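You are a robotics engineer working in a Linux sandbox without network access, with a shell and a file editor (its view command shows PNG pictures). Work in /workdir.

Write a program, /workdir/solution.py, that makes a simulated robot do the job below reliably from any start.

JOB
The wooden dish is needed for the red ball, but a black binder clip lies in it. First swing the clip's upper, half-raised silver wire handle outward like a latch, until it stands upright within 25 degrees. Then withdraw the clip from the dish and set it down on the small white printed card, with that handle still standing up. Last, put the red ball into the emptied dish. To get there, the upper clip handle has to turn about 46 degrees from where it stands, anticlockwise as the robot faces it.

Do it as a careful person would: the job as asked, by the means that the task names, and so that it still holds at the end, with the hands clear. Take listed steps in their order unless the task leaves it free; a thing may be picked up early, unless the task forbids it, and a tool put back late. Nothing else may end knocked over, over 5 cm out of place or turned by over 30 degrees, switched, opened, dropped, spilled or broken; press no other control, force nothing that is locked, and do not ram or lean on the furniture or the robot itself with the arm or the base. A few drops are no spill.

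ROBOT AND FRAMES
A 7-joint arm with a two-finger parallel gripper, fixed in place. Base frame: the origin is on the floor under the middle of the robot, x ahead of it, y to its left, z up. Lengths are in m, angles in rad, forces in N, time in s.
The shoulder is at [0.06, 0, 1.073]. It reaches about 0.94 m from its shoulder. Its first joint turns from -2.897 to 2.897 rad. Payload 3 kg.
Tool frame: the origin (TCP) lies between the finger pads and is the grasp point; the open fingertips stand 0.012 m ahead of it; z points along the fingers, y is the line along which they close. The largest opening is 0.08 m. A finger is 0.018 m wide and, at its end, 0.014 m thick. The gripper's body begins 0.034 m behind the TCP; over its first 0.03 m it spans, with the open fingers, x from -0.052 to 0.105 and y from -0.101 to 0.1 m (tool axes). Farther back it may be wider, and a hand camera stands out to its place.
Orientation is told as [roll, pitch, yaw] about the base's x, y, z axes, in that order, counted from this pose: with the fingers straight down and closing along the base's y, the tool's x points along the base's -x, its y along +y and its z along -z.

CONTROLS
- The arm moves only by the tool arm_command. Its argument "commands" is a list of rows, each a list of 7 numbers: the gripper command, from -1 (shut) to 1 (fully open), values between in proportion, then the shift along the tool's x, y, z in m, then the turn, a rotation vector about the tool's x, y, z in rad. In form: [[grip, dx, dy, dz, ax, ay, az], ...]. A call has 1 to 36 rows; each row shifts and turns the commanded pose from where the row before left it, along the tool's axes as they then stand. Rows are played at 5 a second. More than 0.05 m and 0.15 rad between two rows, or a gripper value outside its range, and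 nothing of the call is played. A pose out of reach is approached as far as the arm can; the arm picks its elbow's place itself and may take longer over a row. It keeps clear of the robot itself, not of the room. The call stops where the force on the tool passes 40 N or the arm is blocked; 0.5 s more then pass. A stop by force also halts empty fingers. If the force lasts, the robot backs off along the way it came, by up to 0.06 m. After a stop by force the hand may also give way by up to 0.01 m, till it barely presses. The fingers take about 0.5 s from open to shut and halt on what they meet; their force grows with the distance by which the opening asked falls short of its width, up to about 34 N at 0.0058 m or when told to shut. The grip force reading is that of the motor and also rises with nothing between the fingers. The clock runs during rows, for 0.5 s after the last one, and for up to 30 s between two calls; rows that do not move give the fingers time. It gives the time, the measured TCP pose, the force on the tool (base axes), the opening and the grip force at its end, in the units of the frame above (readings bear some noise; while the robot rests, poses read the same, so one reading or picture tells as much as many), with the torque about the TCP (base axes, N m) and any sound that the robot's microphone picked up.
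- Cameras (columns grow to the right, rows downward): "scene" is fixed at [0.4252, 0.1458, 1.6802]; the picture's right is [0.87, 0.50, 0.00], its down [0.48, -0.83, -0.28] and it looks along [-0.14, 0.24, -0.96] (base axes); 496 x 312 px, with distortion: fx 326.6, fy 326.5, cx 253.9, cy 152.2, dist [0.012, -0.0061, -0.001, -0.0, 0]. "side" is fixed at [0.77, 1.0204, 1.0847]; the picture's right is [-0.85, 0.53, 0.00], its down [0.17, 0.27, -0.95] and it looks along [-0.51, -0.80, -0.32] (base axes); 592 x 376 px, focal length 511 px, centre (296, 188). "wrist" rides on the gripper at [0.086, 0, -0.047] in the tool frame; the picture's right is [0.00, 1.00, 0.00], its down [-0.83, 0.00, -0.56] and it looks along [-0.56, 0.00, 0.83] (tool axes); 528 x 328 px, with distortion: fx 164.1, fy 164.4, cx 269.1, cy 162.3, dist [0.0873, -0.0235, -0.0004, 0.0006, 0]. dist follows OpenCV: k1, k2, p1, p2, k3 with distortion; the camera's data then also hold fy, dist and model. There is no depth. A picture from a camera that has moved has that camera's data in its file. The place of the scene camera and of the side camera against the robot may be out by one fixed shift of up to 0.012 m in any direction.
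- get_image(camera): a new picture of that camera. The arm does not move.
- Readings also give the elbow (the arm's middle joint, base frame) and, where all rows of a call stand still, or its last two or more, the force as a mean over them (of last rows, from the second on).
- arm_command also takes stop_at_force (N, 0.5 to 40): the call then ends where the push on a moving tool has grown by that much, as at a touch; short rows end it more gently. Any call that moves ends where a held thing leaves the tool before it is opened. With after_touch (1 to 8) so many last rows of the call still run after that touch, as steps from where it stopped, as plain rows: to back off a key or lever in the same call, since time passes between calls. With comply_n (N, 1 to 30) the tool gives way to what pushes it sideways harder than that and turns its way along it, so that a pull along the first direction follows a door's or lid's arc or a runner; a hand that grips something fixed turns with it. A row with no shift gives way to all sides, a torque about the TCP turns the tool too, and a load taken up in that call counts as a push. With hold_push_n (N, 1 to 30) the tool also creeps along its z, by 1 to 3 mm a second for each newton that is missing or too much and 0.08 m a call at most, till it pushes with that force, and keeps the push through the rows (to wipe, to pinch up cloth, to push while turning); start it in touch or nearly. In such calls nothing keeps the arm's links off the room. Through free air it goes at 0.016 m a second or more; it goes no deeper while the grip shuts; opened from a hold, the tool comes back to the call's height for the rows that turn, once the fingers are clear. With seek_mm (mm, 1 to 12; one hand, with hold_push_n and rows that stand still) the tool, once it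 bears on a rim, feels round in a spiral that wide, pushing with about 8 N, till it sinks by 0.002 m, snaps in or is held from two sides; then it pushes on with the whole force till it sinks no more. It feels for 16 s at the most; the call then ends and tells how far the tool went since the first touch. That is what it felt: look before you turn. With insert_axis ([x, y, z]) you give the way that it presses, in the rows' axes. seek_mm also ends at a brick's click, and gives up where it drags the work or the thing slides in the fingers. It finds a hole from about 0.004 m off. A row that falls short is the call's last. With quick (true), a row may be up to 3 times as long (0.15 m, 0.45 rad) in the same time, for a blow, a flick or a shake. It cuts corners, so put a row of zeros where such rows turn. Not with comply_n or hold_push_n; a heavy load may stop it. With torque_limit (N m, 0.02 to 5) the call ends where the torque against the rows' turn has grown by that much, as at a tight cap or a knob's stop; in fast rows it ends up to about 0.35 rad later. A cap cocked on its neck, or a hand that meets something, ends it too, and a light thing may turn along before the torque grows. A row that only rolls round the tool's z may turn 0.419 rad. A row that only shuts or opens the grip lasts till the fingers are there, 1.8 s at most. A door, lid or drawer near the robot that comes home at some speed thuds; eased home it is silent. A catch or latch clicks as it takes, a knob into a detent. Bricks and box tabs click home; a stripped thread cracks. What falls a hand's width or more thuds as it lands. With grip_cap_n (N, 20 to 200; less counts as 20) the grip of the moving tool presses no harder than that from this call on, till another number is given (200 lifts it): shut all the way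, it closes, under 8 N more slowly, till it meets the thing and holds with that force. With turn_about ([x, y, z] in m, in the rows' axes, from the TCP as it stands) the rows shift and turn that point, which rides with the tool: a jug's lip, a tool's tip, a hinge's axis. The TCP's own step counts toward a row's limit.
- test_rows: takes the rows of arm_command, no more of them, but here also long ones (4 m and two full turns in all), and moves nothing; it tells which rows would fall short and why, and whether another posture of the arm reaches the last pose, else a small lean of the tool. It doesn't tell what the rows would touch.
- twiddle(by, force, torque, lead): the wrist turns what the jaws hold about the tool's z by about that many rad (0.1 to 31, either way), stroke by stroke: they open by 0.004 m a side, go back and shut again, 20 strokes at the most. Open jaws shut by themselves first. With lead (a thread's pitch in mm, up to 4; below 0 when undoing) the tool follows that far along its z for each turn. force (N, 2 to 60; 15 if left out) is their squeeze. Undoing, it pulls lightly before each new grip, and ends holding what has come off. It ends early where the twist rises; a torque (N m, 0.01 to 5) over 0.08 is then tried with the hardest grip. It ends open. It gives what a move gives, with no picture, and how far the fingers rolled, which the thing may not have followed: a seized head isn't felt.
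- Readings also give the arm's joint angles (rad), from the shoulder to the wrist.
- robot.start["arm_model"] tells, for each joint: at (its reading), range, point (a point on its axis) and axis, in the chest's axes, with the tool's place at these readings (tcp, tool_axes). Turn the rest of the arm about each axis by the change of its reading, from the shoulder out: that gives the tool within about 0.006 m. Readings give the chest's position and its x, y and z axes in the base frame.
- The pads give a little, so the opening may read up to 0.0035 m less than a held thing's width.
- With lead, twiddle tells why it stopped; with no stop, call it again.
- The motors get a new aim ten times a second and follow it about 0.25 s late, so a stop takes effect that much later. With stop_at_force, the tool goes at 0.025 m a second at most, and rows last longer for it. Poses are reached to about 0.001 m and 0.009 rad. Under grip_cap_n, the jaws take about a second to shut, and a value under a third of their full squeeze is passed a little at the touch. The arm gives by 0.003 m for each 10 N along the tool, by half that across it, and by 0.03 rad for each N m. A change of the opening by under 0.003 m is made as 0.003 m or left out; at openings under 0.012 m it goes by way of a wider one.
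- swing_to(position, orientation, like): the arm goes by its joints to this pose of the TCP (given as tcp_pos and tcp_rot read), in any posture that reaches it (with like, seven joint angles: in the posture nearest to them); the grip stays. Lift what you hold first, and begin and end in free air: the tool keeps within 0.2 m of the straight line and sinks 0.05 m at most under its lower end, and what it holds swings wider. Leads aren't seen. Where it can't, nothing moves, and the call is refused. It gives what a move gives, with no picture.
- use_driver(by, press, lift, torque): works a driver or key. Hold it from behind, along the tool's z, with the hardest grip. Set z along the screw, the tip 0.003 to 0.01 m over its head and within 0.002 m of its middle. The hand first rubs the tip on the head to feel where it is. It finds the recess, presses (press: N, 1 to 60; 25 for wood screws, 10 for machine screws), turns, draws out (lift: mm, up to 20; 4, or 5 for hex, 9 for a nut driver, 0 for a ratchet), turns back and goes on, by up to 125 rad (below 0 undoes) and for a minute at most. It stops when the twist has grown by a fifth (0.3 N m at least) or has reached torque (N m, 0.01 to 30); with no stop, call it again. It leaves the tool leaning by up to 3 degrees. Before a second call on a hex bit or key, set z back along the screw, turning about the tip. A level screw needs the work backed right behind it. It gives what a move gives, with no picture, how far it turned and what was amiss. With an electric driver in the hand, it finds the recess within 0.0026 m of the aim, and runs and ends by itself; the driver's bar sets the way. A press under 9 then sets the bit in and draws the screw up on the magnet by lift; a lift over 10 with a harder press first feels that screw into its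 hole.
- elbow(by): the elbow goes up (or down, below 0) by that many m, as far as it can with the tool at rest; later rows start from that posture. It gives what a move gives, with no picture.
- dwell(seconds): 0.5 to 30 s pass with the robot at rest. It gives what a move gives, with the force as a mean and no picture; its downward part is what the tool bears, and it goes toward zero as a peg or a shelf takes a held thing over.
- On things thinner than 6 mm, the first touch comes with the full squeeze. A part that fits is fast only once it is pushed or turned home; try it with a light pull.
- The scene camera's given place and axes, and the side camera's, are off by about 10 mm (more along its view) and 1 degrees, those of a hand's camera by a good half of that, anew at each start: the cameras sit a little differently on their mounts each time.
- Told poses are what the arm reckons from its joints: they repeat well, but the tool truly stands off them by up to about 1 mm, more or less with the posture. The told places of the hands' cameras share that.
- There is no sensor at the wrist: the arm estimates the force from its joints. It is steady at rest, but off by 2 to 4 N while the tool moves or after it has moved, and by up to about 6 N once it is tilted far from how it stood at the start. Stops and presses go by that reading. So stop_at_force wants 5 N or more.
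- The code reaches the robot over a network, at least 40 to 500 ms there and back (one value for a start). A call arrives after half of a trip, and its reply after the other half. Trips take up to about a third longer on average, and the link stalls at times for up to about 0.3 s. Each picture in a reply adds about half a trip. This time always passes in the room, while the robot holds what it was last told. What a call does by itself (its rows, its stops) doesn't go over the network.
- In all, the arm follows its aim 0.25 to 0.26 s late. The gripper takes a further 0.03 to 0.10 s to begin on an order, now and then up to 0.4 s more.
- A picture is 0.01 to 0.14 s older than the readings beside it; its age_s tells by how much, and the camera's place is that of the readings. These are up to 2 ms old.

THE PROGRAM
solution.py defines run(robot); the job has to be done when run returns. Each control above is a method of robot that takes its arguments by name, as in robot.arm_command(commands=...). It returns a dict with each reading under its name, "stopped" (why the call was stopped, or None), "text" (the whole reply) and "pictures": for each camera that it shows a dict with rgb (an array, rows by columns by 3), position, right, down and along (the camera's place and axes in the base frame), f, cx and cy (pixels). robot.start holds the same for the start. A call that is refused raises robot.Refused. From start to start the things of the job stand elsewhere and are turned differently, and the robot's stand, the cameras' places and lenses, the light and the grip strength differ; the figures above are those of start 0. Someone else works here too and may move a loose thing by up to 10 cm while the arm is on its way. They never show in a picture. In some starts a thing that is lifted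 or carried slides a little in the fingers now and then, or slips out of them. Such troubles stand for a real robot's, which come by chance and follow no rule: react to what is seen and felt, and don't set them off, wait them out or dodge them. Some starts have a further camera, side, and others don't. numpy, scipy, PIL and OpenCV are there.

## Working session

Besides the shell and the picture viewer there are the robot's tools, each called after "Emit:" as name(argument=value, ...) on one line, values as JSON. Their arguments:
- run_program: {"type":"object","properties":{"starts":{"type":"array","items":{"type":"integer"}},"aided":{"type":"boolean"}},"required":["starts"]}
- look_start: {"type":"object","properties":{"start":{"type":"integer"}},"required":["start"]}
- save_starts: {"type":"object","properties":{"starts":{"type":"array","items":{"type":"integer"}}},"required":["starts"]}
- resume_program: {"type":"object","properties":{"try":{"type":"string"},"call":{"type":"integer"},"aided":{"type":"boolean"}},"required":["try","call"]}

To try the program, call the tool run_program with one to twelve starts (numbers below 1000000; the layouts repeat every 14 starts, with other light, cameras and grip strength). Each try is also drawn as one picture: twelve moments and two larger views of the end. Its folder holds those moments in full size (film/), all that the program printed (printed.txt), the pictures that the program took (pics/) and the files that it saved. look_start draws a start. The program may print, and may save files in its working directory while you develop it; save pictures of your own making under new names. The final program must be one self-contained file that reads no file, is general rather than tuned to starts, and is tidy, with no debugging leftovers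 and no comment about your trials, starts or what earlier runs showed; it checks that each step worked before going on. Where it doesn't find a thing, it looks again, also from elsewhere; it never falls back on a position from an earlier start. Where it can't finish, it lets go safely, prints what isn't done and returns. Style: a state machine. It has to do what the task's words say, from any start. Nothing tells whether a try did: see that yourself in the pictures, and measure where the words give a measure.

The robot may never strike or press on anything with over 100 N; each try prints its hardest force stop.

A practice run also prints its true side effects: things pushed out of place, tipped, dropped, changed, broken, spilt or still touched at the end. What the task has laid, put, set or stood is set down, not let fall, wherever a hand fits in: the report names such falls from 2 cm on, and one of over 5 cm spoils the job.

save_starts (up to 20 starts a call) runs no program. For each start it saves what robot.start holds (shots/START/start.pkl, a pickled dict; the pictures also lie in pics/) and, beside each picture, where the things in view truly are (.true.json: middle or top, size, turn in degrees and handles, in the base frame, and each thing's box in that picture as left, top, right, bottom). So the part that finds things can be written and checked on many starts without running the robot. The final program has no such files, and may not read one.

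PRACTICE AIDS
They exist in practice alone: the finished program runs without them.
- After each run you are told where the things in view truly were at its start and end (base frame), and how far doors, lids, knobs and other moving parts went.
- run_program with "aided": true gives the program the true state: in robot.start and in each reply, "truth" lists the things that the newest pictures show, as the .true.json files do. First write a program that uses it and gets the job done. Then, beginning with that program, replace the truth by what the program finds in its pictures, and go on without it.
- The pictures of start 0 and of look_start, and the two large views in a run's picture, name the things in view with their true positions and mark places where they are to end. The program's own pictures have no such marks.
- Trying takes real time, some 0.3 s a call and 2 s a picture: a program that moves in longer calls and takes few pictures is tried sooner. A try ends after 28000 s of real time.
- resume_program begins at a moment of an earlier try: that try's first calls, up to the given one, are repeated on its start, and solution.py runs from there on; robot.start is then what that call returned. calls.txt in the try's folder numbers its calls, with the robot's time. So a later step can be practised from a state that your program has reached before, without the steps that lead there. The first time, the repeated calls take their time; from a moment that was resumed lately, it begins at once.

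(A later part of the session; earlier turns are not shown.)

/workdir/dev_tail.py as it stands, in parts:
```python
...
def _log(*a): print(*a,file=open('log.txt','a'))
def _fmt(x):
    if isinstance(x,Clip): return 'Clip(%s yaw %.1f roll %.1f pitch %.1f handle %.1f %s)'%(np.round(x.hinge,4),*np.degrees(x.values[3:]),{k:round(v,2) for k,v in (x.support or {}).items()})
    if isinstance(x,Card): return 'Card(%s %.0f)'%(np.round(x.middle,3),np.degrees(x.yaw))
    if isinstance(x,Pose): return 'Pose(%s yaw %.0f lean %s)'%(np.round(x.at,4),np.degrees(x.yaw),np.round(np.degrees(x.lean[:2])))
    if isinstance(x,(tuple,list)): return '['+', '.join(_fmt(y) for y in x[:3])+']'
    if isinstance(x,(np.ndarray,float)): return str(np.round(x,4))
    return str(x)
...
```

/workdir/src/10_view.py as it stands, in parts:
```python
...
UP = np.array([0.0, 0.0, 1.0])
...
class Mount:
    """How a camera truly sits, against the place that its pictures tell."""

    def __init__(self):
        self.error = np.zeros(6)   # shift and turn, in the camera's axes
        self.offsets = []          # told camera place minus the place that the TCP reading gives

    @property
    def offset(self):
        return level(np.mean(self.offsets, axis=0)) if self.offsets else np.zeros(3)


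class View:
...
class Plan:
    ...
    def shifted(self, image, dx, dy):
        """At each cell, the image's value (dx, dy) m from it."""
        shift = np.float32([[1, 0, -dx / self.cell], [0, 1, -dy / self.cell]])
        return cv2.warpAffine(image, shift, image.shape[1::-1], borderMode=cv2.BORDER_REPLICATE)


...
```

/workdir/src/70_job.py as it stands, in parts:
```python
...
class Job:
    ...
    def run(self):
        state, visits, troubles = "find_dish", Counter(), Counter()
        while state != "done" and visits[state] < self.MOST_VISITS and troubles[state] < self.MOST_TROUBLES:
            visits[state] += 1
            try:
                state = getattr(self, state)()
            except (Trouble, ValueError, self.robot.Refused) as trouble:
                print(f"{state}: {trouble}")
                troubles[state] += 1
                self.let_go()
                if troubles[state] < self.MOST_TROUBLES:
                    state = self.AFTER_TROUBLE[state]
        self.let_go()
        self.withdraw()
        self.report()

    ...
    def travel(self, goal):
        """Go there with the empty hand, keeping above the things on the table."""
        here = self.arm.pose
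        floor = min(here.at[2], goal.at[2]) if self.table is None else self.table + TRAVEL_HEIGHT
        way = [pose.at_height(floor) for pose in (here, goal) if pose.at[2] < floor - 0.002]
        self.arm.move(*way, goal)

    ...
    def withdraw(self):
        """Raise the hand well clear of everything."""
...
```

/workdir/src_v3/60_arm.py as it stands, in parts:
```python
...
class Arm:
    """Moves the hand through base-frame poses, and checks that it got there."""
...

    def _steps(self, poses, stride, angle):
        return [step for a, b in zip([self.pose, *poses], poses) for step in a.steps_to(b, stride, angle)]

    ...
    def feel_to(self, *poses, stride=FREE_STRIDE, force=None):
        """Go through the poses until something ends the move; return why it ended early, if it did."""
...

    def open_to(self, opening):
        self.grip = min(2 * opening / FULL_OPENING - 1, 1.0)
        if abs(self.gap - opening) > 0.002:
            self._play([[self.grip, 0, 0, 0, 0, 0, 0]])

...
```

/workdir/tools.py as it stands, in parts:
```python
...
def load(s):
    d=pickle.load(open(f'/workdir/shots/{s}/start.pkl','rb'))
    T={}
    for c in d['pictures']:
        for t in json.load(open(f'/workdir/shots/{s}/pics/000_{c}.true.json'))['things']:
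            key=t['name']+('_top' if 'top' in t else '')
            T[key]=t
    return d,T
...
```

```bash
cd /workdir; sed -n 420,530p src/70_job.py; sed -n 1,110p src/10_view.py; cat build.sh dev_tail.py jq.sh
```

```text
            if all(self.is_clear(pose, opening) for pose in poses) and self.arm.reaches(poses):
                return poses
        raise Trouble(f"{name} is out of reach")

    def travel(self, goal):
        """Go there with the empty hand, keeping above the things on the table."""
        here = self.arm.pose
        floor = min(here.at[2], goal.at[2]) if self.table is None else self.table + TRAVEL_HEIGHT
        way = [pose.at_height(floor) for pose in (here, goal) if pose.at[2] < floor - 0.002]
        self.arm.move(*way, goal)

    def wrist_view(self):
        return View(self.robot.get_image(camera="wrist")["pictures"]["wrist"], self.mount, self.arm.reading)

    def fixed_views(self):
        return (View(self.robot.get_image(camera=name)["pictures"][name]) for name in self.first_views)

    def look_from(self, pose):
        self.travel(pose)
        return self.wrist_view()

    def look_at(self, target, yaw, pitch=0.0, lean=0.0, distance=0.15):
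        """A picture with the target in its middle; the hand leans farther toward the robot where reach needs it."""
        def stand(extra):
            axes = Pose.of(target, yaw, lean_toward(yaw, pitch) + lean_toward(bearing(target), -lean - extra)).axes
            sight, at = axes @ CAMERA_ALONG, target - axes @ CAMERA_AT
            return [Pose(at - sight * max(distance, (at[2] - self.table - TRAVEL_HEIGHT) / sight[2]), axes)]
        self.arm.open_to(max(self.arm.gap, PINCH_OPENING))
        return self.look_from(*self.choose("a place to look from", map(stand, rad([0, 8, 16, 26]))))

    def outlooks(self):
        """Pictures of the whole table, with the hand in ever new places."""
        yield from self.first_views.values()
        yield from self.fixed_views()
        for way in rad([0, -25, 25, -50]):
            yaw = bearing(self.home.at if self.rim is None else self.rim) + way
            stand = Pose.of([*(SHOULDER + 0.4 * heading(yaw))[:2], self.home.at[2]], yaw)
            if self.arm.reaches([stand]):
                yield self.look_from(stand)
                yield from self.fixed_views()

    def looks_while_carrying(self, carry_to):
        """Pictures of what lies round the hand, which turns on the spot between them."""
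        yield self.wrist_view()
        here = self.arm.pose
        for way in rad([70, -70, 140, -140]):
            turned = Pose.of(here.at, here.yaw + way, here.lean)
            if self.arm.reaches([turned]):
                carry_to(turned)
                yield self.wrist_view()

    def search(self, name, spot, confirm, last_place=None):
        """Take guesses from the outlooks until a close look confirms one."""
        for guess in chain([last_place], map(spot, self.outlooks())):
            if guess is not None and 0.25 < apart(guess, SHOULDER) < 0.95:
                found = confirm(guess)
                if found is not None:
                    return found
        raise Trouble(f"{name} is not in sight")

    def check_grip(self):
        if self.arm.gap < 0.4 * self.arm.held_width:
            raise Trouble(f"the {self.carried} has slipped out of the fingers")

    def lower(self, goal):
        """Go down until the held thing rests, or to the goal."""
        before = self.arm.pose
        self.arm.feel_to(goal, stride=0.0015, force=6)
        if self.carried == "clip":
            self.clip = self.clip.carried(before, self.arm.pose)

    def release(self, opening):
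        self.arm.open_to(opening)
        self.carried = None
        self.arm.move(self.arm.pose.shifted(0.04 * UP), stride=0.005, force=15)

    def let_go(self):
        """Set down what the hand still carries, open it and lift it clear."""
        if self.table is None:
            return
        try:
            if self.carried and self.arm.gap > 0.005:
                self.lower(self.arm.pose.at_height(self.table + BALL_RADIUS))
            elif self.carried:
                self.arm.wait(2.0)
            self.carried = None
            if self.arm.grip < 0:
                self.arm.open_to(max(PINCH_OPENING, self.arm.gap + 0.008))
            if self.arm.pose.at[2] < self.table + TRAVEL_HEIGHT:
                self.arm.feel_to(self.arm.pose.at_height(self.table + TRAVEL_HEIGHT), stride=0.01)
        except self.robot.Refused as refusal:
            print(f"could not let go: {refusal}")

    def withdraw(self):
        """Raise the hand well clear of everything."""
        here = self.arm.pose
        inward = -0.05 * heading(bearing(here.at)) * (apart(here.at, SHOULDER) > 0.55)
        try:
            self.arm.feel_to(here.at_height(max(here.at[2], self.home.at[2])).shifted(inward))
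        except self.robot.Refused as refusal:
            print(f"could not withdraw: {refusal}")


def run(robot):
    Job(robot).run()
"""Stand the binder clip's handle up, move the clip from the dish to the card, and put the red ball into the dish."""

from collections import Counter, deque
from functools import cached_property
from itertools import chain, product

import cv2
import numpy as np
from scipy import ndimage, optimize
from scipy.spatial.transform import Rotation

rad = np.radians
UP = np.array([0.0, 0.0, 1.0])
RING = np.array([[np.cos(a), np.sin(a), 0.0] for a in np.arange(90) * np.pi / 45])

# The robot (m, rad); places on the hand are in tool axes.
SHOULDER = np.array([0.06, 0.0, 1.073])
FINGERS_DOWN = np.diag([-1.0, 1.0, -1.0])
WRIST_MIDDLE, WRIST_PLAY = rad(45), rad(158)   # the hand's yaw against its bearing from the shoulder
CAMERA_AT = np.array([0.086, 0.0, -0.0477])
CAMERA_ALONG = np.array([-0.5624, 0.0, 0.8269])
HAND_BODY = np.array([[x, y, z] for x in (-0.052, 0.105) for y in (-0.101, 0.101) for z in (-0.034, -0.064)])
FINGER_STEPS = ((0.014, 0.012), (0.021, -0.012))   # a finger's thickness, and up to which z
FINGER_COVERS = ((0.011, (0.0, 0.016), (0.014, -0.010)),   # boxes round a finger: half x, y from its pad, z
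                 (0.012, (0.004, 0.028), (-0.006, -0.04)))
HAND_SHADOW = np.array([[x, y, -0.034] for x in np.linspace(-0.05, 0.11, 9) for y in np.linspace(-0.1, 0.1, 11)
                        if x < 0.04 or abs(y) < 0.05])
FULL_OPENING = 0.08

# The things (m, rad).
DISH_RADIUS = 0.052
RIM_HEIGHT = 0.0275          # of the dish's outline, over the table
RIM_RISE = 0.0015            # of the rim's top, over the outline
RIM_TOP = np.vstack([radius * RING + RIM_RISE * UP for radius in (0.048, DISH_RADIUS)])
DISH_FLOOR = 0.004
DISH_WALL_SLOPE = rad(8)
CLIP_HALF_WIDTH = 0.0161
CLIP_LENGTH = 0.024
CLIP_HEIGHT = 0.0133
HINGE_HEIGHT = 0.003
WIRE_BENDS = ((0.002, 0.0049), (0.0195, 0.004), (0.0346, 0.0075), (0.0384, 0.0))   # from the hinge, half width
LOOP_WIDTH = 0.016
BALL_RADIUS = 0.0167
BALL_WIDTH = 0.032           # as the fingers read it
CARD_HALF = np.array([0.036, 0.025])
CARD_PRINT = ((0.0, 0.032, 0.020, 0.08), (0.023, 0.0305, 0.018, 0.35),   # from, to, half width, darkness
              (0.017, 0.0205, 0.014, 0.12), (-0.033, -0.026, 0.005, 0.35))
CARD_NUMBER_AT = -0.0295

# The handling (m, rad, N); heights are over the table.
UPRIGHT, UPRIGHT_PLAY, SWING_EXTRA = rad(93), rad(14), rad(3)
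HALF_RAISED = UPRIGHT + SWING_EXTRA - rad(46)
PINCH_DISTANCE = 0.031       # from the hinge, along the handle
PINCH_PLAY = 0.018           # by so much the fingers open wider than what they pinch
PINCH_OPENING, BALL_OPENING, BALL_RELEASE = LOOP_WIDTH + PINCH_PLAY, 0.05, 0.041
GRIP_FORCE = 20
HINGE_PAST_MIDDLE = 0.007    # of the card: the clip's body and its lower handle then both lie on it
TRAVEL_HEIGHT = 0.10
CLIP_CARRY = 0.04            # of its underside
BALL_GRASP, BALL_OVER_DISH, BALL_CARRY = 0.021, 0.063, 0.107
FREE_STRIDE, CARRY_STRIDE = 0.035, 0.016   # per row


# ---------------------------------------------------------------- geometry

def turn(vector):
    return Rotation.from_rotvec(vector).as_matrix()


def heading(angle):
    return np.array([np.cos(angle), np.sin(angle), 0.0])


def azimuth(vector):
    return float(np.arctan2(vector[1], vector[0]))


def unit(vector):
    return vector / np.maximum(np.linalg.norm(vector, axis=-1, keepdims=True), 1e-12)


def level(vector):
    return np.asarray(vector) * [1.0, 1.0, 0.0]


def apart(a, b):
    """Horizontal distance."""
    return float(np.linalg.norm(level(np.asarray(a) - b)))


def wrap(angle, middle=0.0):
    return (angle - middle + np.pi) % (2 * np.pi) - np.pi + middle


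def ramp(value, worst, best):
    return np.clip((value - worst) / (best - worst), 0, 1)


def corners(xs, ys, zs):
    return np.array([[x, y, z] for x in xs for y in ys for z in zs], float)


def lean_of(direction):
    """The rotation vector that tips the vertical into this direction."""
    return unit(np.cross(UP, direction)) * np.arccos(np.clip(direction[2], -1, 1))


def tool_axes(reading):
    return Rotation.from_euler("xyz", reading["tcp_rot"]).as_matrix() @ FINGERS_DOWN

cd /workdir; cat src/[0-9]*.py > sol.py
[ "$1" = dev ] && cat sol.py dev_tail.py > solution.py
[ "$1" = final ] && cp sol.py solution.py
python3 -c "import sol"


# ---- development recorder
import pickle as _pk, functools as _ft, time as _tm
def _log(*a): print(*a,file=open('log.txt','a'))
def _fmt(x):
    if isinstance(x,Clip): return 'Clip(%s yaw %.1f roll %.1f pitch %.1f handle %.1f %s)'%(np.round(x.hinge,4),*np.degrees(x.values[3:]),{k:round(v,2) for k,v in (x.support or {}).items()})
    if isinstance(x,Card): return 'Card(%s %.0f)'%(np.round(x.middle,3),np.degrees(x.yaw))
    if isinstance(x,Pose): return 'Pose(%s yaw %.0f lean %s)'%(np.round(x.at,4),np.degrees(x.yaw),np.round(np.degrees(x.lean[:2])))
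    if isinstance(x,(tuple,list)): return '['+', '.join(_fmt(y) for y in x[:3])+']'
    if isinstance(x,(np.ndarray,float)): return str(np.round(x,4))
    return str(x)
def _traced(f,name):
    def g(*a,**k):
        r=f(*a,**k); _log('    ',name,_fmt(r)); return r
    return g
for _n in ('fit_rim','find_clip','find_tumbled_clip','held_clip','spot_card','spot_balls'): globals()[_n]=_traced(globals()[_n],_n)
Job.choose=_traced(Job.choose,'choose')
def _state(f,name):
    def g(self):
        _log('STATE',name,'t',self.arm.reading['time'],'table',_fmt(self.table)); return f(self)
    return g
for _n in Job.AFTER_TROUBLE: setattr(Job,_n,_state(getattr(Job,_n),_n))
_play=Arm._play
def _p(self,rows,**o):
    s=_play(self,rows,**o); r=self.reading
    _log('  move',len(rows),o,_fmt(self.pose),'gap',r['finger_gap'],'F',r['wrist_force'],'q4,7',*np.round(r['joint angles'],2),'STOP '+s if s else '',r.get('sound','')); return s
Arm._play=_p
_wv=Job.wrist_view; _cnt=[0]
def _w(self):
    o=self.robot.get_image(camera='wrist'); _cnt[0]+=1
    _pk.dump((o['pictures']['wrist'],{k:v for k,v in self.arm.reading.items() if k!='pictures'},self.mount.error,self.mount.offsets),open('v%02d.pkl'%_cnt[0],'wb'))
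    _log('  picture',_cnt[0],[(t['name'][:8],t.get('pivot',t.get('centre',t.get('top'))),t.get('now',t.get('yaw')),t.get('tilt')) for t in o.get('truth',[]) if t['name'][:5]!='lower'])
    for t in o.get('truth',[]): _T[t['name']+('_top' if 'top' in t else '')]=t
    if 'upper clip handle' in _T: _pk.dump(_true_clip().values,open('u%02d.pkl'%_cnt[0],'wb'))
    return View(o['pictures']['wrist'],self.mount,self.arm.reading)
Job.wrist_view=_w
_T={}
def _true_clip():
    u=_T['upper clip handle']; O=np.array(u['pivot']); y=-unit(np.array(u['axis'])); a=rad(u['now']+6.5)
    d=np.array(u['handles'][0])-O; d=unit(d-y*(d@y)); up=np.cross(d,y)
    x=d*np.cos(a)-up*np.sin(a); A=np.c_[x,y,np.cross(x,y)]
    return Clip.of(O,A,a)
grep "^STATE\|^  move\|swing\|elbow" runs/$1/log.txt | sed -e 's/ gap .*q4,7//' -e 's/{.*}//' -e 's/ table.*//' -e 's/Pose(//' -e 's/STOP.*/STOP/' | sed -n "$2,$3p"
```

```bash
cd /workdir; ls runs | tail -30; sh jq.sh runs/023_start212 1 200 2>/dev/null | head -120
```

```text
016_start2
016_start7
016_start9
017_start1
017_start11
017_start12
017_start13
018_start14
018_start16
018_start17
018_start22
018_start23
018_start26
019_start10
020_start200
020_start201
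020_start202
020_start203
020_start204
020_start205
020_start206
021_start207
021_start208
021_start209
021_start210
021_start211
021_start212
021_start213
022_start212
023_start212
```

```bash
cd /workdir; sh jq.sh 023_start212 1 130; cat runs/023_start212/calls.txt | head -120 | cut -c1-120 | tail -70
```

```text
STATE find_dish t 0.0
  move 10  [0.3396 0.4898 0.9905] yaw 60 lean [-0. -0.]) 1.24 0.14 -0.2 2.11 0.03 0.89 -0.02  
STATE study_dish t 3.4
  move 18  [0.3966 0.5969 0.8401] yaw 149 lean [  3. -25.]) 1.27 0.66 -0.2 1.82 -0.53 0.49 -1.01  
  move 17  [0.4174 0.5824 0.8395] yaw 58 lean [13. -8.]) 1.15 0.64 -0.13 1.88 0.18 0.38 -0.12  
  move 14  [0.4129 0.5783 0.84  ] yaw -22 lean [ 17. -10.]) 1.38 0.65 -0.32 1.93 0.59 0.28 0.98  
  move 7  [0.4515 0.5748 0.8397] yaw -32 lean [20. 17.]) 1.04 0.74 -0.17 1.64 0.79 0.85 0.91  
STATE swing_handle t 19.5
  move 1  [0.4514 0.5748 0.8397] yaw -32 lean [20. 17.]) 1.04 0.73 -0.17 1.64 0.79 0.84 0.91  
  move 7  [0.4537 0.5652 0.822 ] yaw -44 lean [25. 26.]) 0.93 0.79 -0.11 1.6 0.92 0.96 1.0  
  move 12  [0.4318 0.5865 0.7808] yaw -44 lean [25. 26.]) 0.98 0.88 -0.1 1.56 0.97 0.9 0.99  
  move 1  [0.4319 0.5865 0.781 ] yaw -44 lean [25. 26.]) 0.98 0.88 -0.1 1.56 0.97 0.9 0.99  
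  move 12  [0.4166 0.6017 0.7882] yaw -45 lean [-6. -7.]) 1.5 0.96 -0.53 1.5 0.38 0.85 1.67  
  move 1  [0.4166 0.6017 0.7881] yaw -45 lean [-6. -7.]) 1.5 0.96 -0.53 1.5 0.38 0.85 1.67  
  move 10  [0.4163 0.6017 0.8281] yaw -45 lean [-6. -7.]) 1.51 0.88 -0.56 1.52 0.35 0.9 1.68  
STATE inspect_clip t 37.1
  move 11  [0.4167 0.5995 0.8509] yaw 6 lean [0. 0.]) 1.32 0.75 -0.34 1.58 0.31 0.86 0.76  
  move 13  [0.4186 0.5975 0.8503] yaw 86 lean [-0. -0.]) 1.1 0.72 -0.08 1.59 0.07 0.83 -0.51  
STATE find_card t 43.9
  move 13  [0.1511 0.2939 0.861 ] yaw 9 lean [-0.  0.]) 1.39 -0.23 -0.15 3.01 -0.08 0.36 1.16  
  move 14  [0.1814 0.2708 0.86  ] yaw 98 lean [0. 0.]) 1.63 -0.29 -0.64 3.03 -0.47 0.38 -0.26  
STATE pick_clip t 55.9
  move 23  [0.4188 0.5992 0.8368] yaw -44 lean [-0. -0.]) 1.57 0.9 -0.67 1.55 0.65 0.93 1.45  
  move 11  [0.4174 0.601  0.7886] yaw -43 lean [-0. -0.]) 1.55 0.99 -0.64 1.52 0.7 0.88 1.42  
  move 1  [0.4174 0.601  0.7886] yaw -43 lean [-0. -0.]) 1.55 0.99 -0.64 1.52 0.7 0.88 1.42  
  move 4  [0.417  0.6005 0.8243] yaw -43 lean [-0. -0.]) 1.57 0.92 -0.67 1.54 0.66 0.92 1.44  
STATE carry_clip t 69.4
  move 26  [0.1807 0.2901 0.824 ] yaw -10 lean [0. 0.]) 2.15 -0.06 -1.05 2.98 -0.26 0.2 1.52  
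STATE set_clip_down t 76.0
  move 2  [0.1805 0.2903 0.825 ] yaw -10 lean [-0. -0.]) 2.12 -0.07 -1.03 2.97 -0.3 0.22 1.56  
  move 3  [0.1792 0.2911 0.8026] yaw -10 lean [ 0. -0.]) 2.17 0.13 -0.8 2.93 0.64 0.14 0.9  
  move 13  [0.1795 0.2904 0.7847] yaw -10 lean [ 0. -0.]) 1.95 0.22 -0.51 2.88 0.96 0.12 0.66 STOP
  move 1  [0.1795 0.2904 0.7847] yaw -10 lean [ 0. -0.]) 1.95 0.22 -0.51 2.88 0.96 0.12 0.66  
  move 10  [0.179  0.2901 0.8239] yaw -10 lean [ 0. -0.]) 2.33 -0.09 -1.28 2.97 -0.44 0.21 1.65  
STATE inspect_clip t 87.5
  move 10  [0.1809 0.2889 0.8506] yaw 40 lean [0. 0.]) 2.21 -0.37 -1.28 2.94 -0.87 0.47 1.06  
  move 13  [0.1831 0.2875 0.8506] yaw 120 lean [-0.  0.]) 2.28 -0.46 -1.38 2.92 -0.99 0.55 -0.26  
STATE find_ball t 94.2
  move 1  [0.1831 0.2875 0.8506] yaw 120 lean [-0.  0.]) 2.28 -0.46 -1.38 2.92 -0.99 0.55 -0.26  
  move 28  [0.5704 0.2872 0.902 ] yaw -65 lean [ 0. -0.]) 2.8 -0.52 -2.25 2.06 -0.56 0.81 2.02  
  move 3  [0.5951 0.2333 0.9015] yaw -65 lean [-0.  0.]) 2.71 -0.51 -2.26 2.06 -0.55 0.81 1.9  
STATE pick_ball t 106.7
  move 1  [0.5951 0.2333 0.9015] yaw -65 lean [-0.  0.]) 2.71 -0.51 -2.26 2.06 -0.55 0.81 1.9  
  move 4  [0.6187 0.1693 0.8404] yaw -65 lean [-0.  0.]) 2.7 -0.62 -2.39 2.06 -0.65 0.71 1.86  
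  move 16  [0.6172 0.1685 0.7721] yaw -66 lean [ 0. -0.]) 2.7 -0.8 -2.42 2.01 -0.87 0.66 2.0  
  move 1  [0.6172 0.1686 0.7722] yaw -66 lean [ 0. -0.]) 2.7 -0.8 -2.42 2.01 -0.87 0.66 2.0  
  move 7  [0.6165 0.1688 0.8569] yaw -66 lean [-0.  0.]) 2.57 -0.65 -2.25 2.06 -0.74 0.79 1.92  
STATE carry_ball t 123.7
  move 36  [0.6173 0.1682 0.8033] yaw -66 lean [-0.  0.]) 2.65 -0.75 -2.36 2.03 -0.83 0.71 1.98  
  move 25  [0.6167 0.1691 0.772 ] yaw -66 lean [-0.  0.]) 2.69 -0.81 -2.41 2.0 -0.88 0.68 2.01 STOP
  move 1  [0.6166 0.169  0.7719] yaw -66 lean [-0.  0.]) 2.69 -0.81 -2.41 2.0 -0.88 0.68 2.01  
  move 9  [0.616  0.169  0.8502] yaw -66 lean [-0.  0.]) 2.57 -0.67 -2.25 2.06 -0.76 0.78 1.94  
STATE find_ball t 141.4
  move 1  [0.616  0.1691 0.8501] yaw -66 lean [-0.  0.]) 2.57 -0.67 -2.25 2.06 -0.76 0.78 1.94  
  move 5  [0.5708 0.2689 0.9003] yaw -65 lean [-0. -0.]) 2.67 -0.58 -2.14 2.08 -0.67 0.85 2.07  
  move 3  [0.5963 0.2144 0.9002] yaw -66 lean [ 0. -0.]) 2.56 -0.58 -2.13 2.08 -0.67 0.84 1.97  
STATE pick_ball t 147.5
  move 1  [0.5962 0.2145 0.9002] yaw -66 lean [ 0. -0.]) 2.56 -0.58 -2.14 2.08 -0.67 0.84 1.97  
  move 4  [0.6186 0.1705 0.8399] yaw -65 lean [0. 0.]) 2.59 -0.7 -2.27 2.04 -0.77 0.77 1.93  
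  move 16  [0.619  0.1705 0.7716] yaw -65 lean [-0. -0.]) 2.68 -0.83 -2.4 2.0 -0.9 0.69 2.01  
  move 1  [0.619  0.1704 0.7717] yaw -65 lean [-0. -0.]) 2.68 -0.83 -2.4 2.0 -0.9 0.69 2.01  
  move 7  [0.6189 0.1696 0.8575] yaw -65 lean [0. 0.]) 2.56 -0.66 -2.24 2.05 -0.74 0.79 1.91  
STATE carry_ball t 164.3
  move 36  [0.6188 0.1695 0.803 ] yaw -65 lean [0. 0.]) 2.63 -0.77 -2.34 2.02 -0.84 0.73 1.97  
  move 26  [0.6192 0.1699 0.7714] yaw -65 lean [0. 0.]) 2.69 -0.82 -2.41 2.0 -0.88 0.68 2.0 STOP
  move 1  [0.6191 0.17   0.7707] yaw -65 lean [0. 0.]) 2.69 -0.82 -2.41 2.0 -0.88 0.68 2.0  
  move 9  [0.6191 0.1694 0.8507] yaw -65 lean [0. 0.]) 2.57 -0.68 -2.25 2.05 -0.76 0.79 1.92  
STATE find_ball t 182.1
  move 1  [0.6191 0.1695 0.8507] yaw -65 lean [0. 0.]) 2.57 -0.68 -2.25 2.05 -0.76 0.79 1.92  
  move 5  [0.5727 0.27   0.9011] yaw -65 lean [0. 0.]) 2.67 -0.58 -2.14 2.07 -0.66 0.85 2.06  
  move 3  [0.598  0.2146 0.8999] yaw -65 lean [0. 0.]) 2.56 -0.59 -2.14 2.07 -0.67 0.85 1.96  
STATE pick_ball t 188.2
  move 1  [0.5979 0.2147 0.8999] yaw -65 lean [0. 0.]) 2.56 -0.59 -2.14 2.07 -0.67 0.85 1.96  
  move 4  [0.6209 0.1714 0.8408] yaw -65 lean [-0. -0.]) 2.6 -0.7 -2.28 2.04 -0.78 0.77 1.94  
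  move 16  [0.6195 0.1704 0.7718] yaw -65 lean [ 0. -0.]) 2.68 -0.83 -2.39 1.99 -0.9 0.69 2.0  
  move 1  [0.6194 0.1705 0.7718] yaw -65 lean [ 0. -0.]) 2.68 -0.83 -2.39 1.99 -0.9 0.69 2.0  
  move 7  [0.6194 0.1704 0.8576] yaw -65 lean [ 0. -0.]) 2.56 -0.67 -2.24 2.05 -0.75 0.8 1.92  
STATE carry_ball t 205.2
  move 36  [0.6193 0.1702 0.8042] yaw -65 lean [ 0. -0.]) 2.63 -0.77 -2.33 2.02 -0.85 0.73 1.97  
  move 26  [0.62   0.1706 0.7713] yaw -65 lean [ 0. -0.]) 2.68 -0.83 -2.4 1.99 -0.9 0.69 2.0 STOP
  move 1  [0.6195 0.1703 0.7709] yaw -65 lean [ 0. -0.]) 2.68 -0.83 -2.4 1.99 -0.9 0.69 2.0  
  move 9  [0.6195 0.1701 0.8502] yaw -65 lean [ 0. -0.]) 2.56 -0.69 -2.24 2.04 -0.77 0.79 1.93  
STATE find_ball t 223.4
  move 1  [0.6195 0.1701 0.8501] yaw -65 lean [ 0. -0.]) 2.56 -0.69 -2.24 2.04 -0.77 0.79 1.93  
  move 5  [0.5737 0.271  0.9009] yaw -65 lean [ 0. -0.]) 2.67 -0.59 -2.14 2.07 -0.67 0.85 2.07  
  move 3  [0.5981 0.2154 0.8997] yaw -65 lean [ 0. -0.]) 2.56 -0.59 -2.13 2.07 -0.68 0.85 1.97  
STATE pick_ball t 229.7
  move 1  [0.5981 0.2154 0.8997] yaw -65 lean [ 0. -0.]) 2.56 -0.59 -2.13 2.07 -0.68 0.85 1.97  
  move 4  [0.6214 0.172  0.8403] yaw -65 lean [0. 0.]) 2.58 -0.71 -2.26 2.03 -0.79 0.78 1.94  
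  move 16  [0.6202 0.171  0.7722] yaw -65 lean [0. 0.]) 2.68 -0.83 -2.39 1.99 -0.91 0.7 2.0  
  move 1  [0.6203 0.1708 0.7724] yaw -65 lean [-0.  0.]) 2.68 -0.83 -2.39 1.99 -0.9 0.7 2.0  
  move 7  [0.6206 0.1707 0.8569] yaw -65 lean [ 0. -0.]) 2.56 -0.67 -2.24 2.04 -0.75 0.8 1.92  
STATE carry_ball t 246.2
  move 36  [0.6209 0.1707 0.803 ] yaw -65 lean [ 0. -0.]) 2.63 -0.78 -2.33 2.01 -0.86 0.73 1.98  
  move 25  [0.6213 0.171  0.7721] yaw -65 lean [ 0. -0.]) 2.67 -0.84 -2.38 1.99 -0.92 0.7 2.01 STOP
  move 1  [0.6205 0.1711 0.7717] yaw -65 lean [ 0. -0.]) 2.67 -0.84 -2.38 1.99 -0.92 0.7 2.01  
  move 9  [0.6201 0.1708 0.85  ] yaw -65 lean [ 0. -0.]) 2.55 -0.7 -2.22 2.04 -0.79 0.8 1.94  
STATE find_ball t 263.9
  move 1  [0.6201 0.1709 0.8499] yaw -65 lean [ 0. -0.]) 2.55 -0.7 -2.22 2.04 -0.79 0.8 1.94  
  move 5  [0.5741 0.27   0.9002] yaw -65 lean [ 0. -0.]) 2.65 -0.61 -2.11 2.06 -0.7 0.86 2.08  
  move 3  [0.5997 0.2167 0.9004] yaw -65 lean [-0.  0.]) 2.56 -0.6 -2.13 2.06 -0.68 0.86 1.97  
STATE pick_ball t 270.0
  move 1  [0.5996 0.2167 0.9004] yaw -65 lean [-0.  0.]) 2.56 -0.6 -2.13 2.06 -0.68 0.86 1.97  
  move 4  [0.6222 0.1714 0.8407] yaw -65 lean [-0.  0.]) 2.58 -0.72 -2.26 2.02 -0.8 0.79 1.95  
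  move 16  [0.6209 0.1715 0.7714] yaw -65 lean [ 0. -0.]) 2.68 -0.83 -2.4 1.99 -0.91 0.69 2.0  
  move 1  [0.621  0.1716 0.7715] yaw -65 lean [ 0. -0.]) 2.68 -0.83 -2.39 1.99 -0.91 0.69 2.0  
  move 7  [0.6206 0.1715 0.8573] yaw -65 lean [-0.  0.]) 2.55 -0.68 -2.22 2.04 -0.77 0.81 1.92  
STATE carry_ball t 286.6
  move 36  [0.6207 0.1712 0.8036] yaw -65 lean [-0.  0.]) 2.62 -0.78 -2.32 2.01 -0.87 0.75 1.98  
  move 26  [0.6211 0.1718 0.7715] yaw -65 lean [-0.  0.]) 2.68 -0.84 -2.39 1.98 -0.91 0.7 2.0 STOP
  move 1  [0.6204 0.1711 0.7704] yaw -65 lean [-0.  0.]) 2.68 -0.84 -2.39 1.99 -0.91 0.7 2.01  
  move 9  [0.6204 0.1717 0.8505] yaw -65 lean [-0.  0.]) 2.56 -0.7 -2.23 2.04 -0.78 0.8 1.94  
  move 1  [0.6203 0.1717 0.8505] yaw -65 lean [-0.  0.]) 2.56 -0.7 -2.23 2.04 -0.78 0.8 1.94  
  move 8  [0.5726 0.1581 1.0593] yaw -65 lean [-0.  0.]) 1.84 -0.27 -1.47 2.12 -0.31 1.08 1.66  
51 84.8 s arm_command
52 87.5 s arm_command
53 87.7 s test_rows
54 90.4 s arm_command
55 90.6 s get_image
56 90.8 s test_rows
57 94.2 s arm_command
58 94.3 s get_image
59 97.0 s arm_command
60 103.3 s arm_command
61 106.7 s arm_command
62 106.8 s get_image
63 108.8 s arm_command
64 109.0 s test_rows
65 113.5 s arm_command
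66 113.7 s get_image
67 117.7 s arm_command
68 119.3 s arm_command
69 123.7 s arm_command
70 123.8 s test_rows
71 124.0 s test_rows
72 124.2 s test_rows
73 124.4 s test_rows
74 132.3 s arm_command
75 137.8 s arm_command
76 138.9 s arm_command
77 141.4 s arm_command
78 142.5 s arm_command
79 144.2 s arm_command
80 147.5 s arm_command
81 147.7 s get_image
82 149.7 s arm_command
83 149.8 s test_rows
84 153.9 s arm_command
85 154.1 s get_image
86 158.1 s arm_command
87 160.0 s arm_command
88 164.3 s arm_command
89 164.5 s test_rows
90 164.7 s test_rows
91 164.8 s test_rows
92 165.0 s test_rows
93 172.9 s arm_command
94 178.5 s arm_command
95 179.6 s arm_command
96 182.1 s arm_command
97 183.2 s arm_command
98 184.9 s arm_command
99 188.2 s arm_command
100 188.4 s get_image
101 190.4 s arm_command
102 190.6 s test_rows
103 194.6 s arm_command
104 194.8 s get_image
105 198.8 s arm_command
106 200.9 s arm_command
107 205.2 s arm_command
108 205.4 s test_rows
109 205.6 s test_rows
110 205.8 s test_rows
111 206.0 s test_rows
112 213.9 s arm_command
113 219.5 s arm_command
114 220.9 s arm_command
115 223.4 s arm_command
116 224.5 s arm_command
117 226.4 s arm_command
118 229.7 s arm_command
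119 229.9 s get_image
120 231.9 s arm_command
```

```bash
cd /workdir; cat > scanq.py <<'EOF'
import glob,pickle,numpy as np,collections,sys
rows=[]
for d in sorted(glob.glob('runs/0[012]*_start*')):
    fs=sorted(glob.glob(d+'/v[0-9]*.pkl'))
    if not fs: continue
    Q=[]
    for f in fs:
        try: Q.append(pickle.load(open(f,'rb'))[1]['joint angles'])
        except Exception as e: pass
    if not Q: continue
    Q=np.array(Q); s=int(d.split('start')[1])
    rows.append((s%14,d[5:],abs(Q[:,2]).max(),abs(Q[:,4]).max(),Q[:,5].min(),abs(Q[:,0]).max(),abs(Q[:,6]).max()))
for r in sorted(rows):
    if r[2]>1.0 or r[3]>1.2 or r[4]<0: print(r[0],r[1],np.round(r[2:],2))
print(len(rows))
EOF
python3 scanq.py
```

```text
0 013_start0 [0.57 2.14 0.31 1.36 3.06]
2 012_start2 [1.24 0.98 0.18 2.1  2.76]
2 013_start2 [2.54 1.32 0.14 1.83 2.87]
2 014_start2 [ 2.4   2.44 -0.04  1.61  2.95]
2 018_start16 [2.4  1.16 0.16 1.83 2.2 ]
2 023_start212 [2.39 0.99 0.14 2.71 1.97]
3 013_start3 [1.   0.9  0.28 1.06 2.44]
5 013_start5 [ 0.64  0.84 -0.31  1.58  3.13]
6 013_start6 [ 0.79  0.82 -0.57  1.64  3.01]
7 009_start21 [1.08 0.93 0.22 2.32 1.49]
7 014_start7 [2.02 2.86 0.24 1.99 2.64]
8 014_start8 [ 0.55  0.73 -0.24  1.89  2.43]
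10 014_start10 [0.66 1.84 0.04 1.48 2.61]
10 015_start10 [1.05 0.86 0.01 1.18 2.34]
12 014_start12 [ 1.35  2.11 -0.31  1.48  2.22]
70
```

```bash
cd /workdir; python3 - <<'EOF'
import re
def sub(f,a,b):
    s=open(f).read(); assert s.count(a)==1,(f,a); open(f,'w').write(s.replace(a,b))
sub('src/10_view.py',"""CAMERA_AT = np.array""","""WOUND_UP = 1.25              # roll of the upper arm or the forearm, past which the arm loses reach
CAMERA_AT = np.array""")
sub('src/60_arm.py',"""    def _steps(self, poses""","""    @property
    def is_wound_up(self):
        return max(abs(self.reading["joint angles"][joint]) for joint in (2, 4)) > WOUND_UP

    def _steps(self, poses""")
sub('src/60_arm.py',"""    def open_to(self""","""    def swing_to_first_posture(self):
        first = self.robot.start
        self.reading = self.robot.swing_to(position=first["tcp_pos"], orientation=first["tcp_rot"],
                                           like=first["joint angles"])

    def open_to(self""")
sub('src/70_job.py',"""            try:
                state = getattr(self, state)()""","""            try:
                if self.arm.is_wound_up and not self.carried:
                    self.unwind()
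                state = getattr(self, state)()""")
sub('src/70_job.py',"""    def wrist_view(self):""","""    def unwind(self):
        \"\"\"Moves close to the robot can wind the arm up; undo that at the home place, in free air, and come back.\"\"\"
        here = self.arm.pose
        self.withdraw()
        self.arm.feel_to(self.home)
        try:
            self.arm.swing_to_first_posture()
        except self.robot.Refused as refusal:
            print(f"could not unwind the arm: {refusal}")
        self.travel(here.shifted(0.02 * UP))

    def wrist_view(self):""")
EOF
cat >> dev_tail.py <<'EOF'
_sw=Arm.swing_to_first_posture
def _s(self):
    _sw(self); r=self.reading; _log('  swing',_fmt(self.pose),'q',np.round(r['joint angles'],2),r['stopped'],r['time'],r['text'][:200].replace('\n',' | '))
Arm.swing_to_first_posture=_s
EOF
sh build.sh dev; python3 -c "
import pickle; s=pickle.load(open('shots/0/start.pkl','rb')); print({k:type(v) for k,v in s.items()}); print(s['tcp_pos'],s['joint angles'])"
```

```text
{'stopped': <class 'NoneType'>, 'text': <class 'str'>, 'time': <class 'float'>, 'tcp_pos': <class 'list'>, 'tcp_rot': <class 'list'>, 'wrist_force': <class 'list'>, 'ft_torque': <class 'list'>, 'finger_gap': <class 'float'>, 'grasp_force': <class 'float'>, 'joint angles': <class 'list'>, 'elbow': <class 'list'>, 'chest position': <class 'list'>, 'chest axes': <class 'list'>, 'pictures': <class 'dict'>, 'arm_model': <class 'dict'>}
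[0.0098, 0.4866, 0.9904] [1.208, -0.075, 0.464, 2.374, 0.044, 0.836, 1.641]
```

Emit:
run_program(starts=[212,16,2], aided=true)

```text
start 212: the program ran to its end; ended at 170 s after 93 calls; force stops 0; side effects: none; picture: runs/024_start212/film.png
truly, at the start (base frame, m): white card middle [0.177, 0.29, 0.75], turned -100.0 degrees; red ball middle [0.616, 0.17, 0.773], turned -135.0 degrees; wooden dish top [0.424, 0.594, 0.754], turned -135.0 degrees; cardboard chute middle [0.388, 0.31, 0.792], turned -135.0 degrees; computer mouse middle [0.308, 0.152, 0.766], turned -143.0 degrees; left mouse button middle [0.333, 0.141, 0.774], slid to -0.0 (shut 0.0, open 0.001); right mouse button middle [0.312, 0.125, 0.774], slid to -0.0 (shut 0.0, open 0.001)
truly, at the end (base frame, m): white card middle [0.177, 0.29, 0.75], turned -100.0 degrees; red ball middle [0.424, 0.593, 0.77], turned -11.0 degrees; wooden dish top [0.424, 0.594, 0.754], turned -135.0 degrees; binder clip jaw middle [0.171, 0.293, 0.758], turned to -0.0 degrees (shut 0.0, open 28.0); lower clip handle middle [0.202, 0.288, 0.751], turned to 0.0 degrees (shut 0.0, open 176.0); cardboard chute middle [0.388, 0.31, 0.792], turned -135.0 degrees; computer mouse middle [0.308, 0.152, 0.766], turned -143.0 degrees; right mouse button middle [0.312, 0.125, 0.774], slid to -0.0 (shut 0.0, open 0.001); left mouse button middle [0.333, 0.141, 0.774], slid to -0.0 (shut 0.0, open 0.001); duct tape roll middle [0.487, 0.229, 0.777], turned -135.0 degrees
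truly, parts that move: left mouse button slides from 0 (shut) to 1 (open) mm: -0 at the start, -0 to -0 on the way, -0 at the end; right mouse button slides from 0 (shut) to 1 (open) mm: -0 at the start, -0 to -0 on the way, -0 at the end; binder clip jaw turns from 0 (shut) to 28 (open) degrees: -0 at the start, -0 to -0 on the way, -0 at the end; lamp shade turns from 0 (shut) to -35 (open) degrees: -0 at the start, -0 to -0 on the way, -0 at the end; upper clip handle turns from 0 (shut) to 145 (open) degrees: 44.3 at the start, 44.1 to 88.7 on the way, 88.7 at the end; lower clip handle turns from 0 (shut) to 176 (open) degrees: 0 at the start, 0 to 0.1 on the way, 0 at the end; mouse wheel turns from 0 (shut) to 360 (open) degrees: 0 at the start, 0 to 0 on the way, 0 at the end; monitor screen turns from 0 (shut) to 16 (open) degrees: -0 at the start, -0 to -0 on the way, -0 at the end
Done.

start 16: the program ran to its end; ended at 152 s after 89 calls; force stops 0; side effects: none; picture: runs/024_start16/film.png
truly, at the start (base frame, m): upper clip handle middle [0.427, 0.591, 0.771], turned to 44.3 degrees (shut 0.0, open 145.0); binder clip middle [0.41, 0.608, 0.76], turned -135.0 degrees; white card middle [0.177, 0.29, 0.75], turned -100.0 degrees; red ball middle [0.616, 0.17, 0.773], turned -135.0 degrees; wooden dish top [0.424, 0.594, 0.754], turned -135.0 degrees; monitor power button middle [0.569, -0.018, 0.834], slid to -0.0 (shut 0.0, open 0.002); monitor screen middle [0.696, 0.074, 0.95], turned to -0.0 degrees (shut 0.0, open 16.0); mouse receiver plug middle [0.513, 0.018, 0.767], turned -67.0 degrees; beige computer lid middle [0.56, 0.028, 0.781], turned -157.0 degrees; left mouse button middle [0.333, 0.141, 0.774],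 slid to -0.0 (shut 0.0, open 0.001); mouse wheel middle [0.324, 0.132, 0.773], turned to 0.0 degrees (shut 0.0, open 360.0); right mouse button middle [0.312, 0.125, 0.774], slid to -0.0 (shut 0.0, open 0.001); green mini computer middle [0.56, 0.028, 0.763], turned -157.0 degrees; duct tape roll middle [0.487, 0.229, 0.777], turned -135.0 degrees; computer mouse middle [0.308, 0.152, 0.766], turned -143.0 degrees; cardboard chute middle [0.388, 0.31, 0.792], turned -135.0 degrees
truly, at the end (base frame, m): upper clip handle middle [0.182, 0.292, 0.772], turned to 85.6 degrees (shut 0.0, open 145.0); binder clip middle [0.171, 0.293, 0.757], turned -96.0 degrees; white card middle [0.177, 0.29, 0.75], turned -100.0 degrees; red ball middle [0.424, 0.594, 0.77], turned -11.0 degrees; wooden dish top [0.424, 0.594, 0.754], turned -135.0 degrees; binder clip jaw middle [0.171, 0.293, 0.758], turned to -0.0 degrees (shut 0.0, open 28.0); lower clip handle middle [0.201, 0.29, 0.751], turned to 0.0 degrees (shut 0.0, open 176.0); cardboard chute middle [0.388, 0.31, 0.792], turned -135.0 degrees; computer mouse middle [0.308, 0.152, 0.766], turned -143.0 degrees; right mouse button middle [0.312, 0.125, 0.774], slid to -0.0 (shut 0.0, open 0.001); left mouse button middle [0.333, 0.141, 0.774], slid to -0.0 (shut 0.0, open 0.001); duct tape roll middle [0.487, 0.229, 0.777], turned -135.0 degrees
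truly, parts that move: upper clip handle turns from 0 (shut) to 145 (open) degrees: 44.3 at the start, 44.2 to 85.6 on the way, 85.6 at the end; monitor power button slides from 0 (shut) to 2 (open) mm: -0 at the start, -0 to -0 on the way, -0 at the end; monitor screen turns from 0 (shut) to 16 (open) degrees: -0 at the start, -0 to -0 on the way, -0 at the end; left mouse button slides from 0 (shut) to 1 (open) mm: -0 at the start, -0 to -0 on the way, -0 at the end; mouse wheel turns from 0 (shut) to 360 (open) degrees: 0 at the start, 0 to 0 on the way, 0 at the end; right mouse button slides from 0 (shut) to 1 (open) mm: -0 at the start, -0 to -0 on the way, -0 at the end; binder clip jaw turns from 0 (shut) to 28 (open) degrees: -0 at the start, -0 to -0 on the way, -0 at the end; lower clip handle turns from 0 (shut) to 176 (open) degrees: 0 at the start, 0 to 0.1 on the way, 0 at the end
Done.

start 2: the program ran to its end; ended at 143 s after 89 calls; force stops 0; side effects: none; picture: runs/024_start2/film.png
truly, at the start (base frame, m): upper clip handle middle [0.427, 0.591, 0.771], turned to 44.3 degrees (shut 0.0, open 145.0); binder clip middle [0.41, 0.608, 0.76], turned -135.0 degrees; white card middle [0.177, 0.29, 0.75], turned -100.0 degrees; red ball middle [0.616, 0.17, 0.773], turned -135.0 degrees; wooden dish top [0.424, 0.594, 0.754], turned -135.0 degrees
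truly, at the end (base frame, m): upper clip handle middle [0.18, 0.287, 0.772], turned to 86.7 degrees (shut 0.0, open 145.0); binder clip middle [0.169, 0.289, 0.757], turned -101.0 degrees; white card middle [0.177, 0.29, 0.75], turned -100.0 degrees; red ball middle [0.424, 0.593, 0.77], turned -11.0 degrees; wooden dish top [0.424, 0.594, 0.754], turned -135.0 degrees; binder clip jaw middle [0.17, 0.289, 0.758], turned to -0.0 degrees (shut 0.0, open 28.0); lower clip handle middle [0.2, 0.283, 0.751], turned to 0.0 degrees (shut 0.0, open 176.0); computer mouse middle [0.308, 0.152, 0.766], turned -143.0 degrees; cardboard chute middle [0.388, 0.31, 0.792], turned -135.0 degrees; left mouse button middle [0.333, 0.141, 0.774], slid to -0.0 (shut 0.0, open 0.001); duct tape roll middle [0.487, 0.229, 0.777], turned -135.0 degrees; cardboard sheet middle [0.534, 0.276, 0.751], turned -137.0 degrees
truly, parts that move: upper clip handle turns from 0 (shut) to 145 (open) degrees: 44.3 at the start, 44.3 to 86.7 on the way, 86.7 at the end; binder clip jaw turns from 0 (shut) to 28 (open) degrees: -0 at the start, -0 to -0 on the way, -0 at the end; lower clip handle turns from 0 (shut) to 176 (open) degrees: 0 at the start, 0 to 0.1 on the way, 0 at the end; left mouse button slides from 0 (shut) to 1 (open) mm: -0 at the start, -0 to -0 on the way, -0 at the end; right mouse button slides from 0 (shut) to 1 (open) mm: -0 at the start, -0 to -0 on the way, -0 at the end; mouse wheel turns from 0 (shut) to 360 (open) degrees: 0 at the start, 0 to 0 on the way, 0 at the end; monitor screen turns from 0 (shut) to 16 (open) degrees: -0 at the start, -0 to -0 on the way, -0 at the end
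Done.
```

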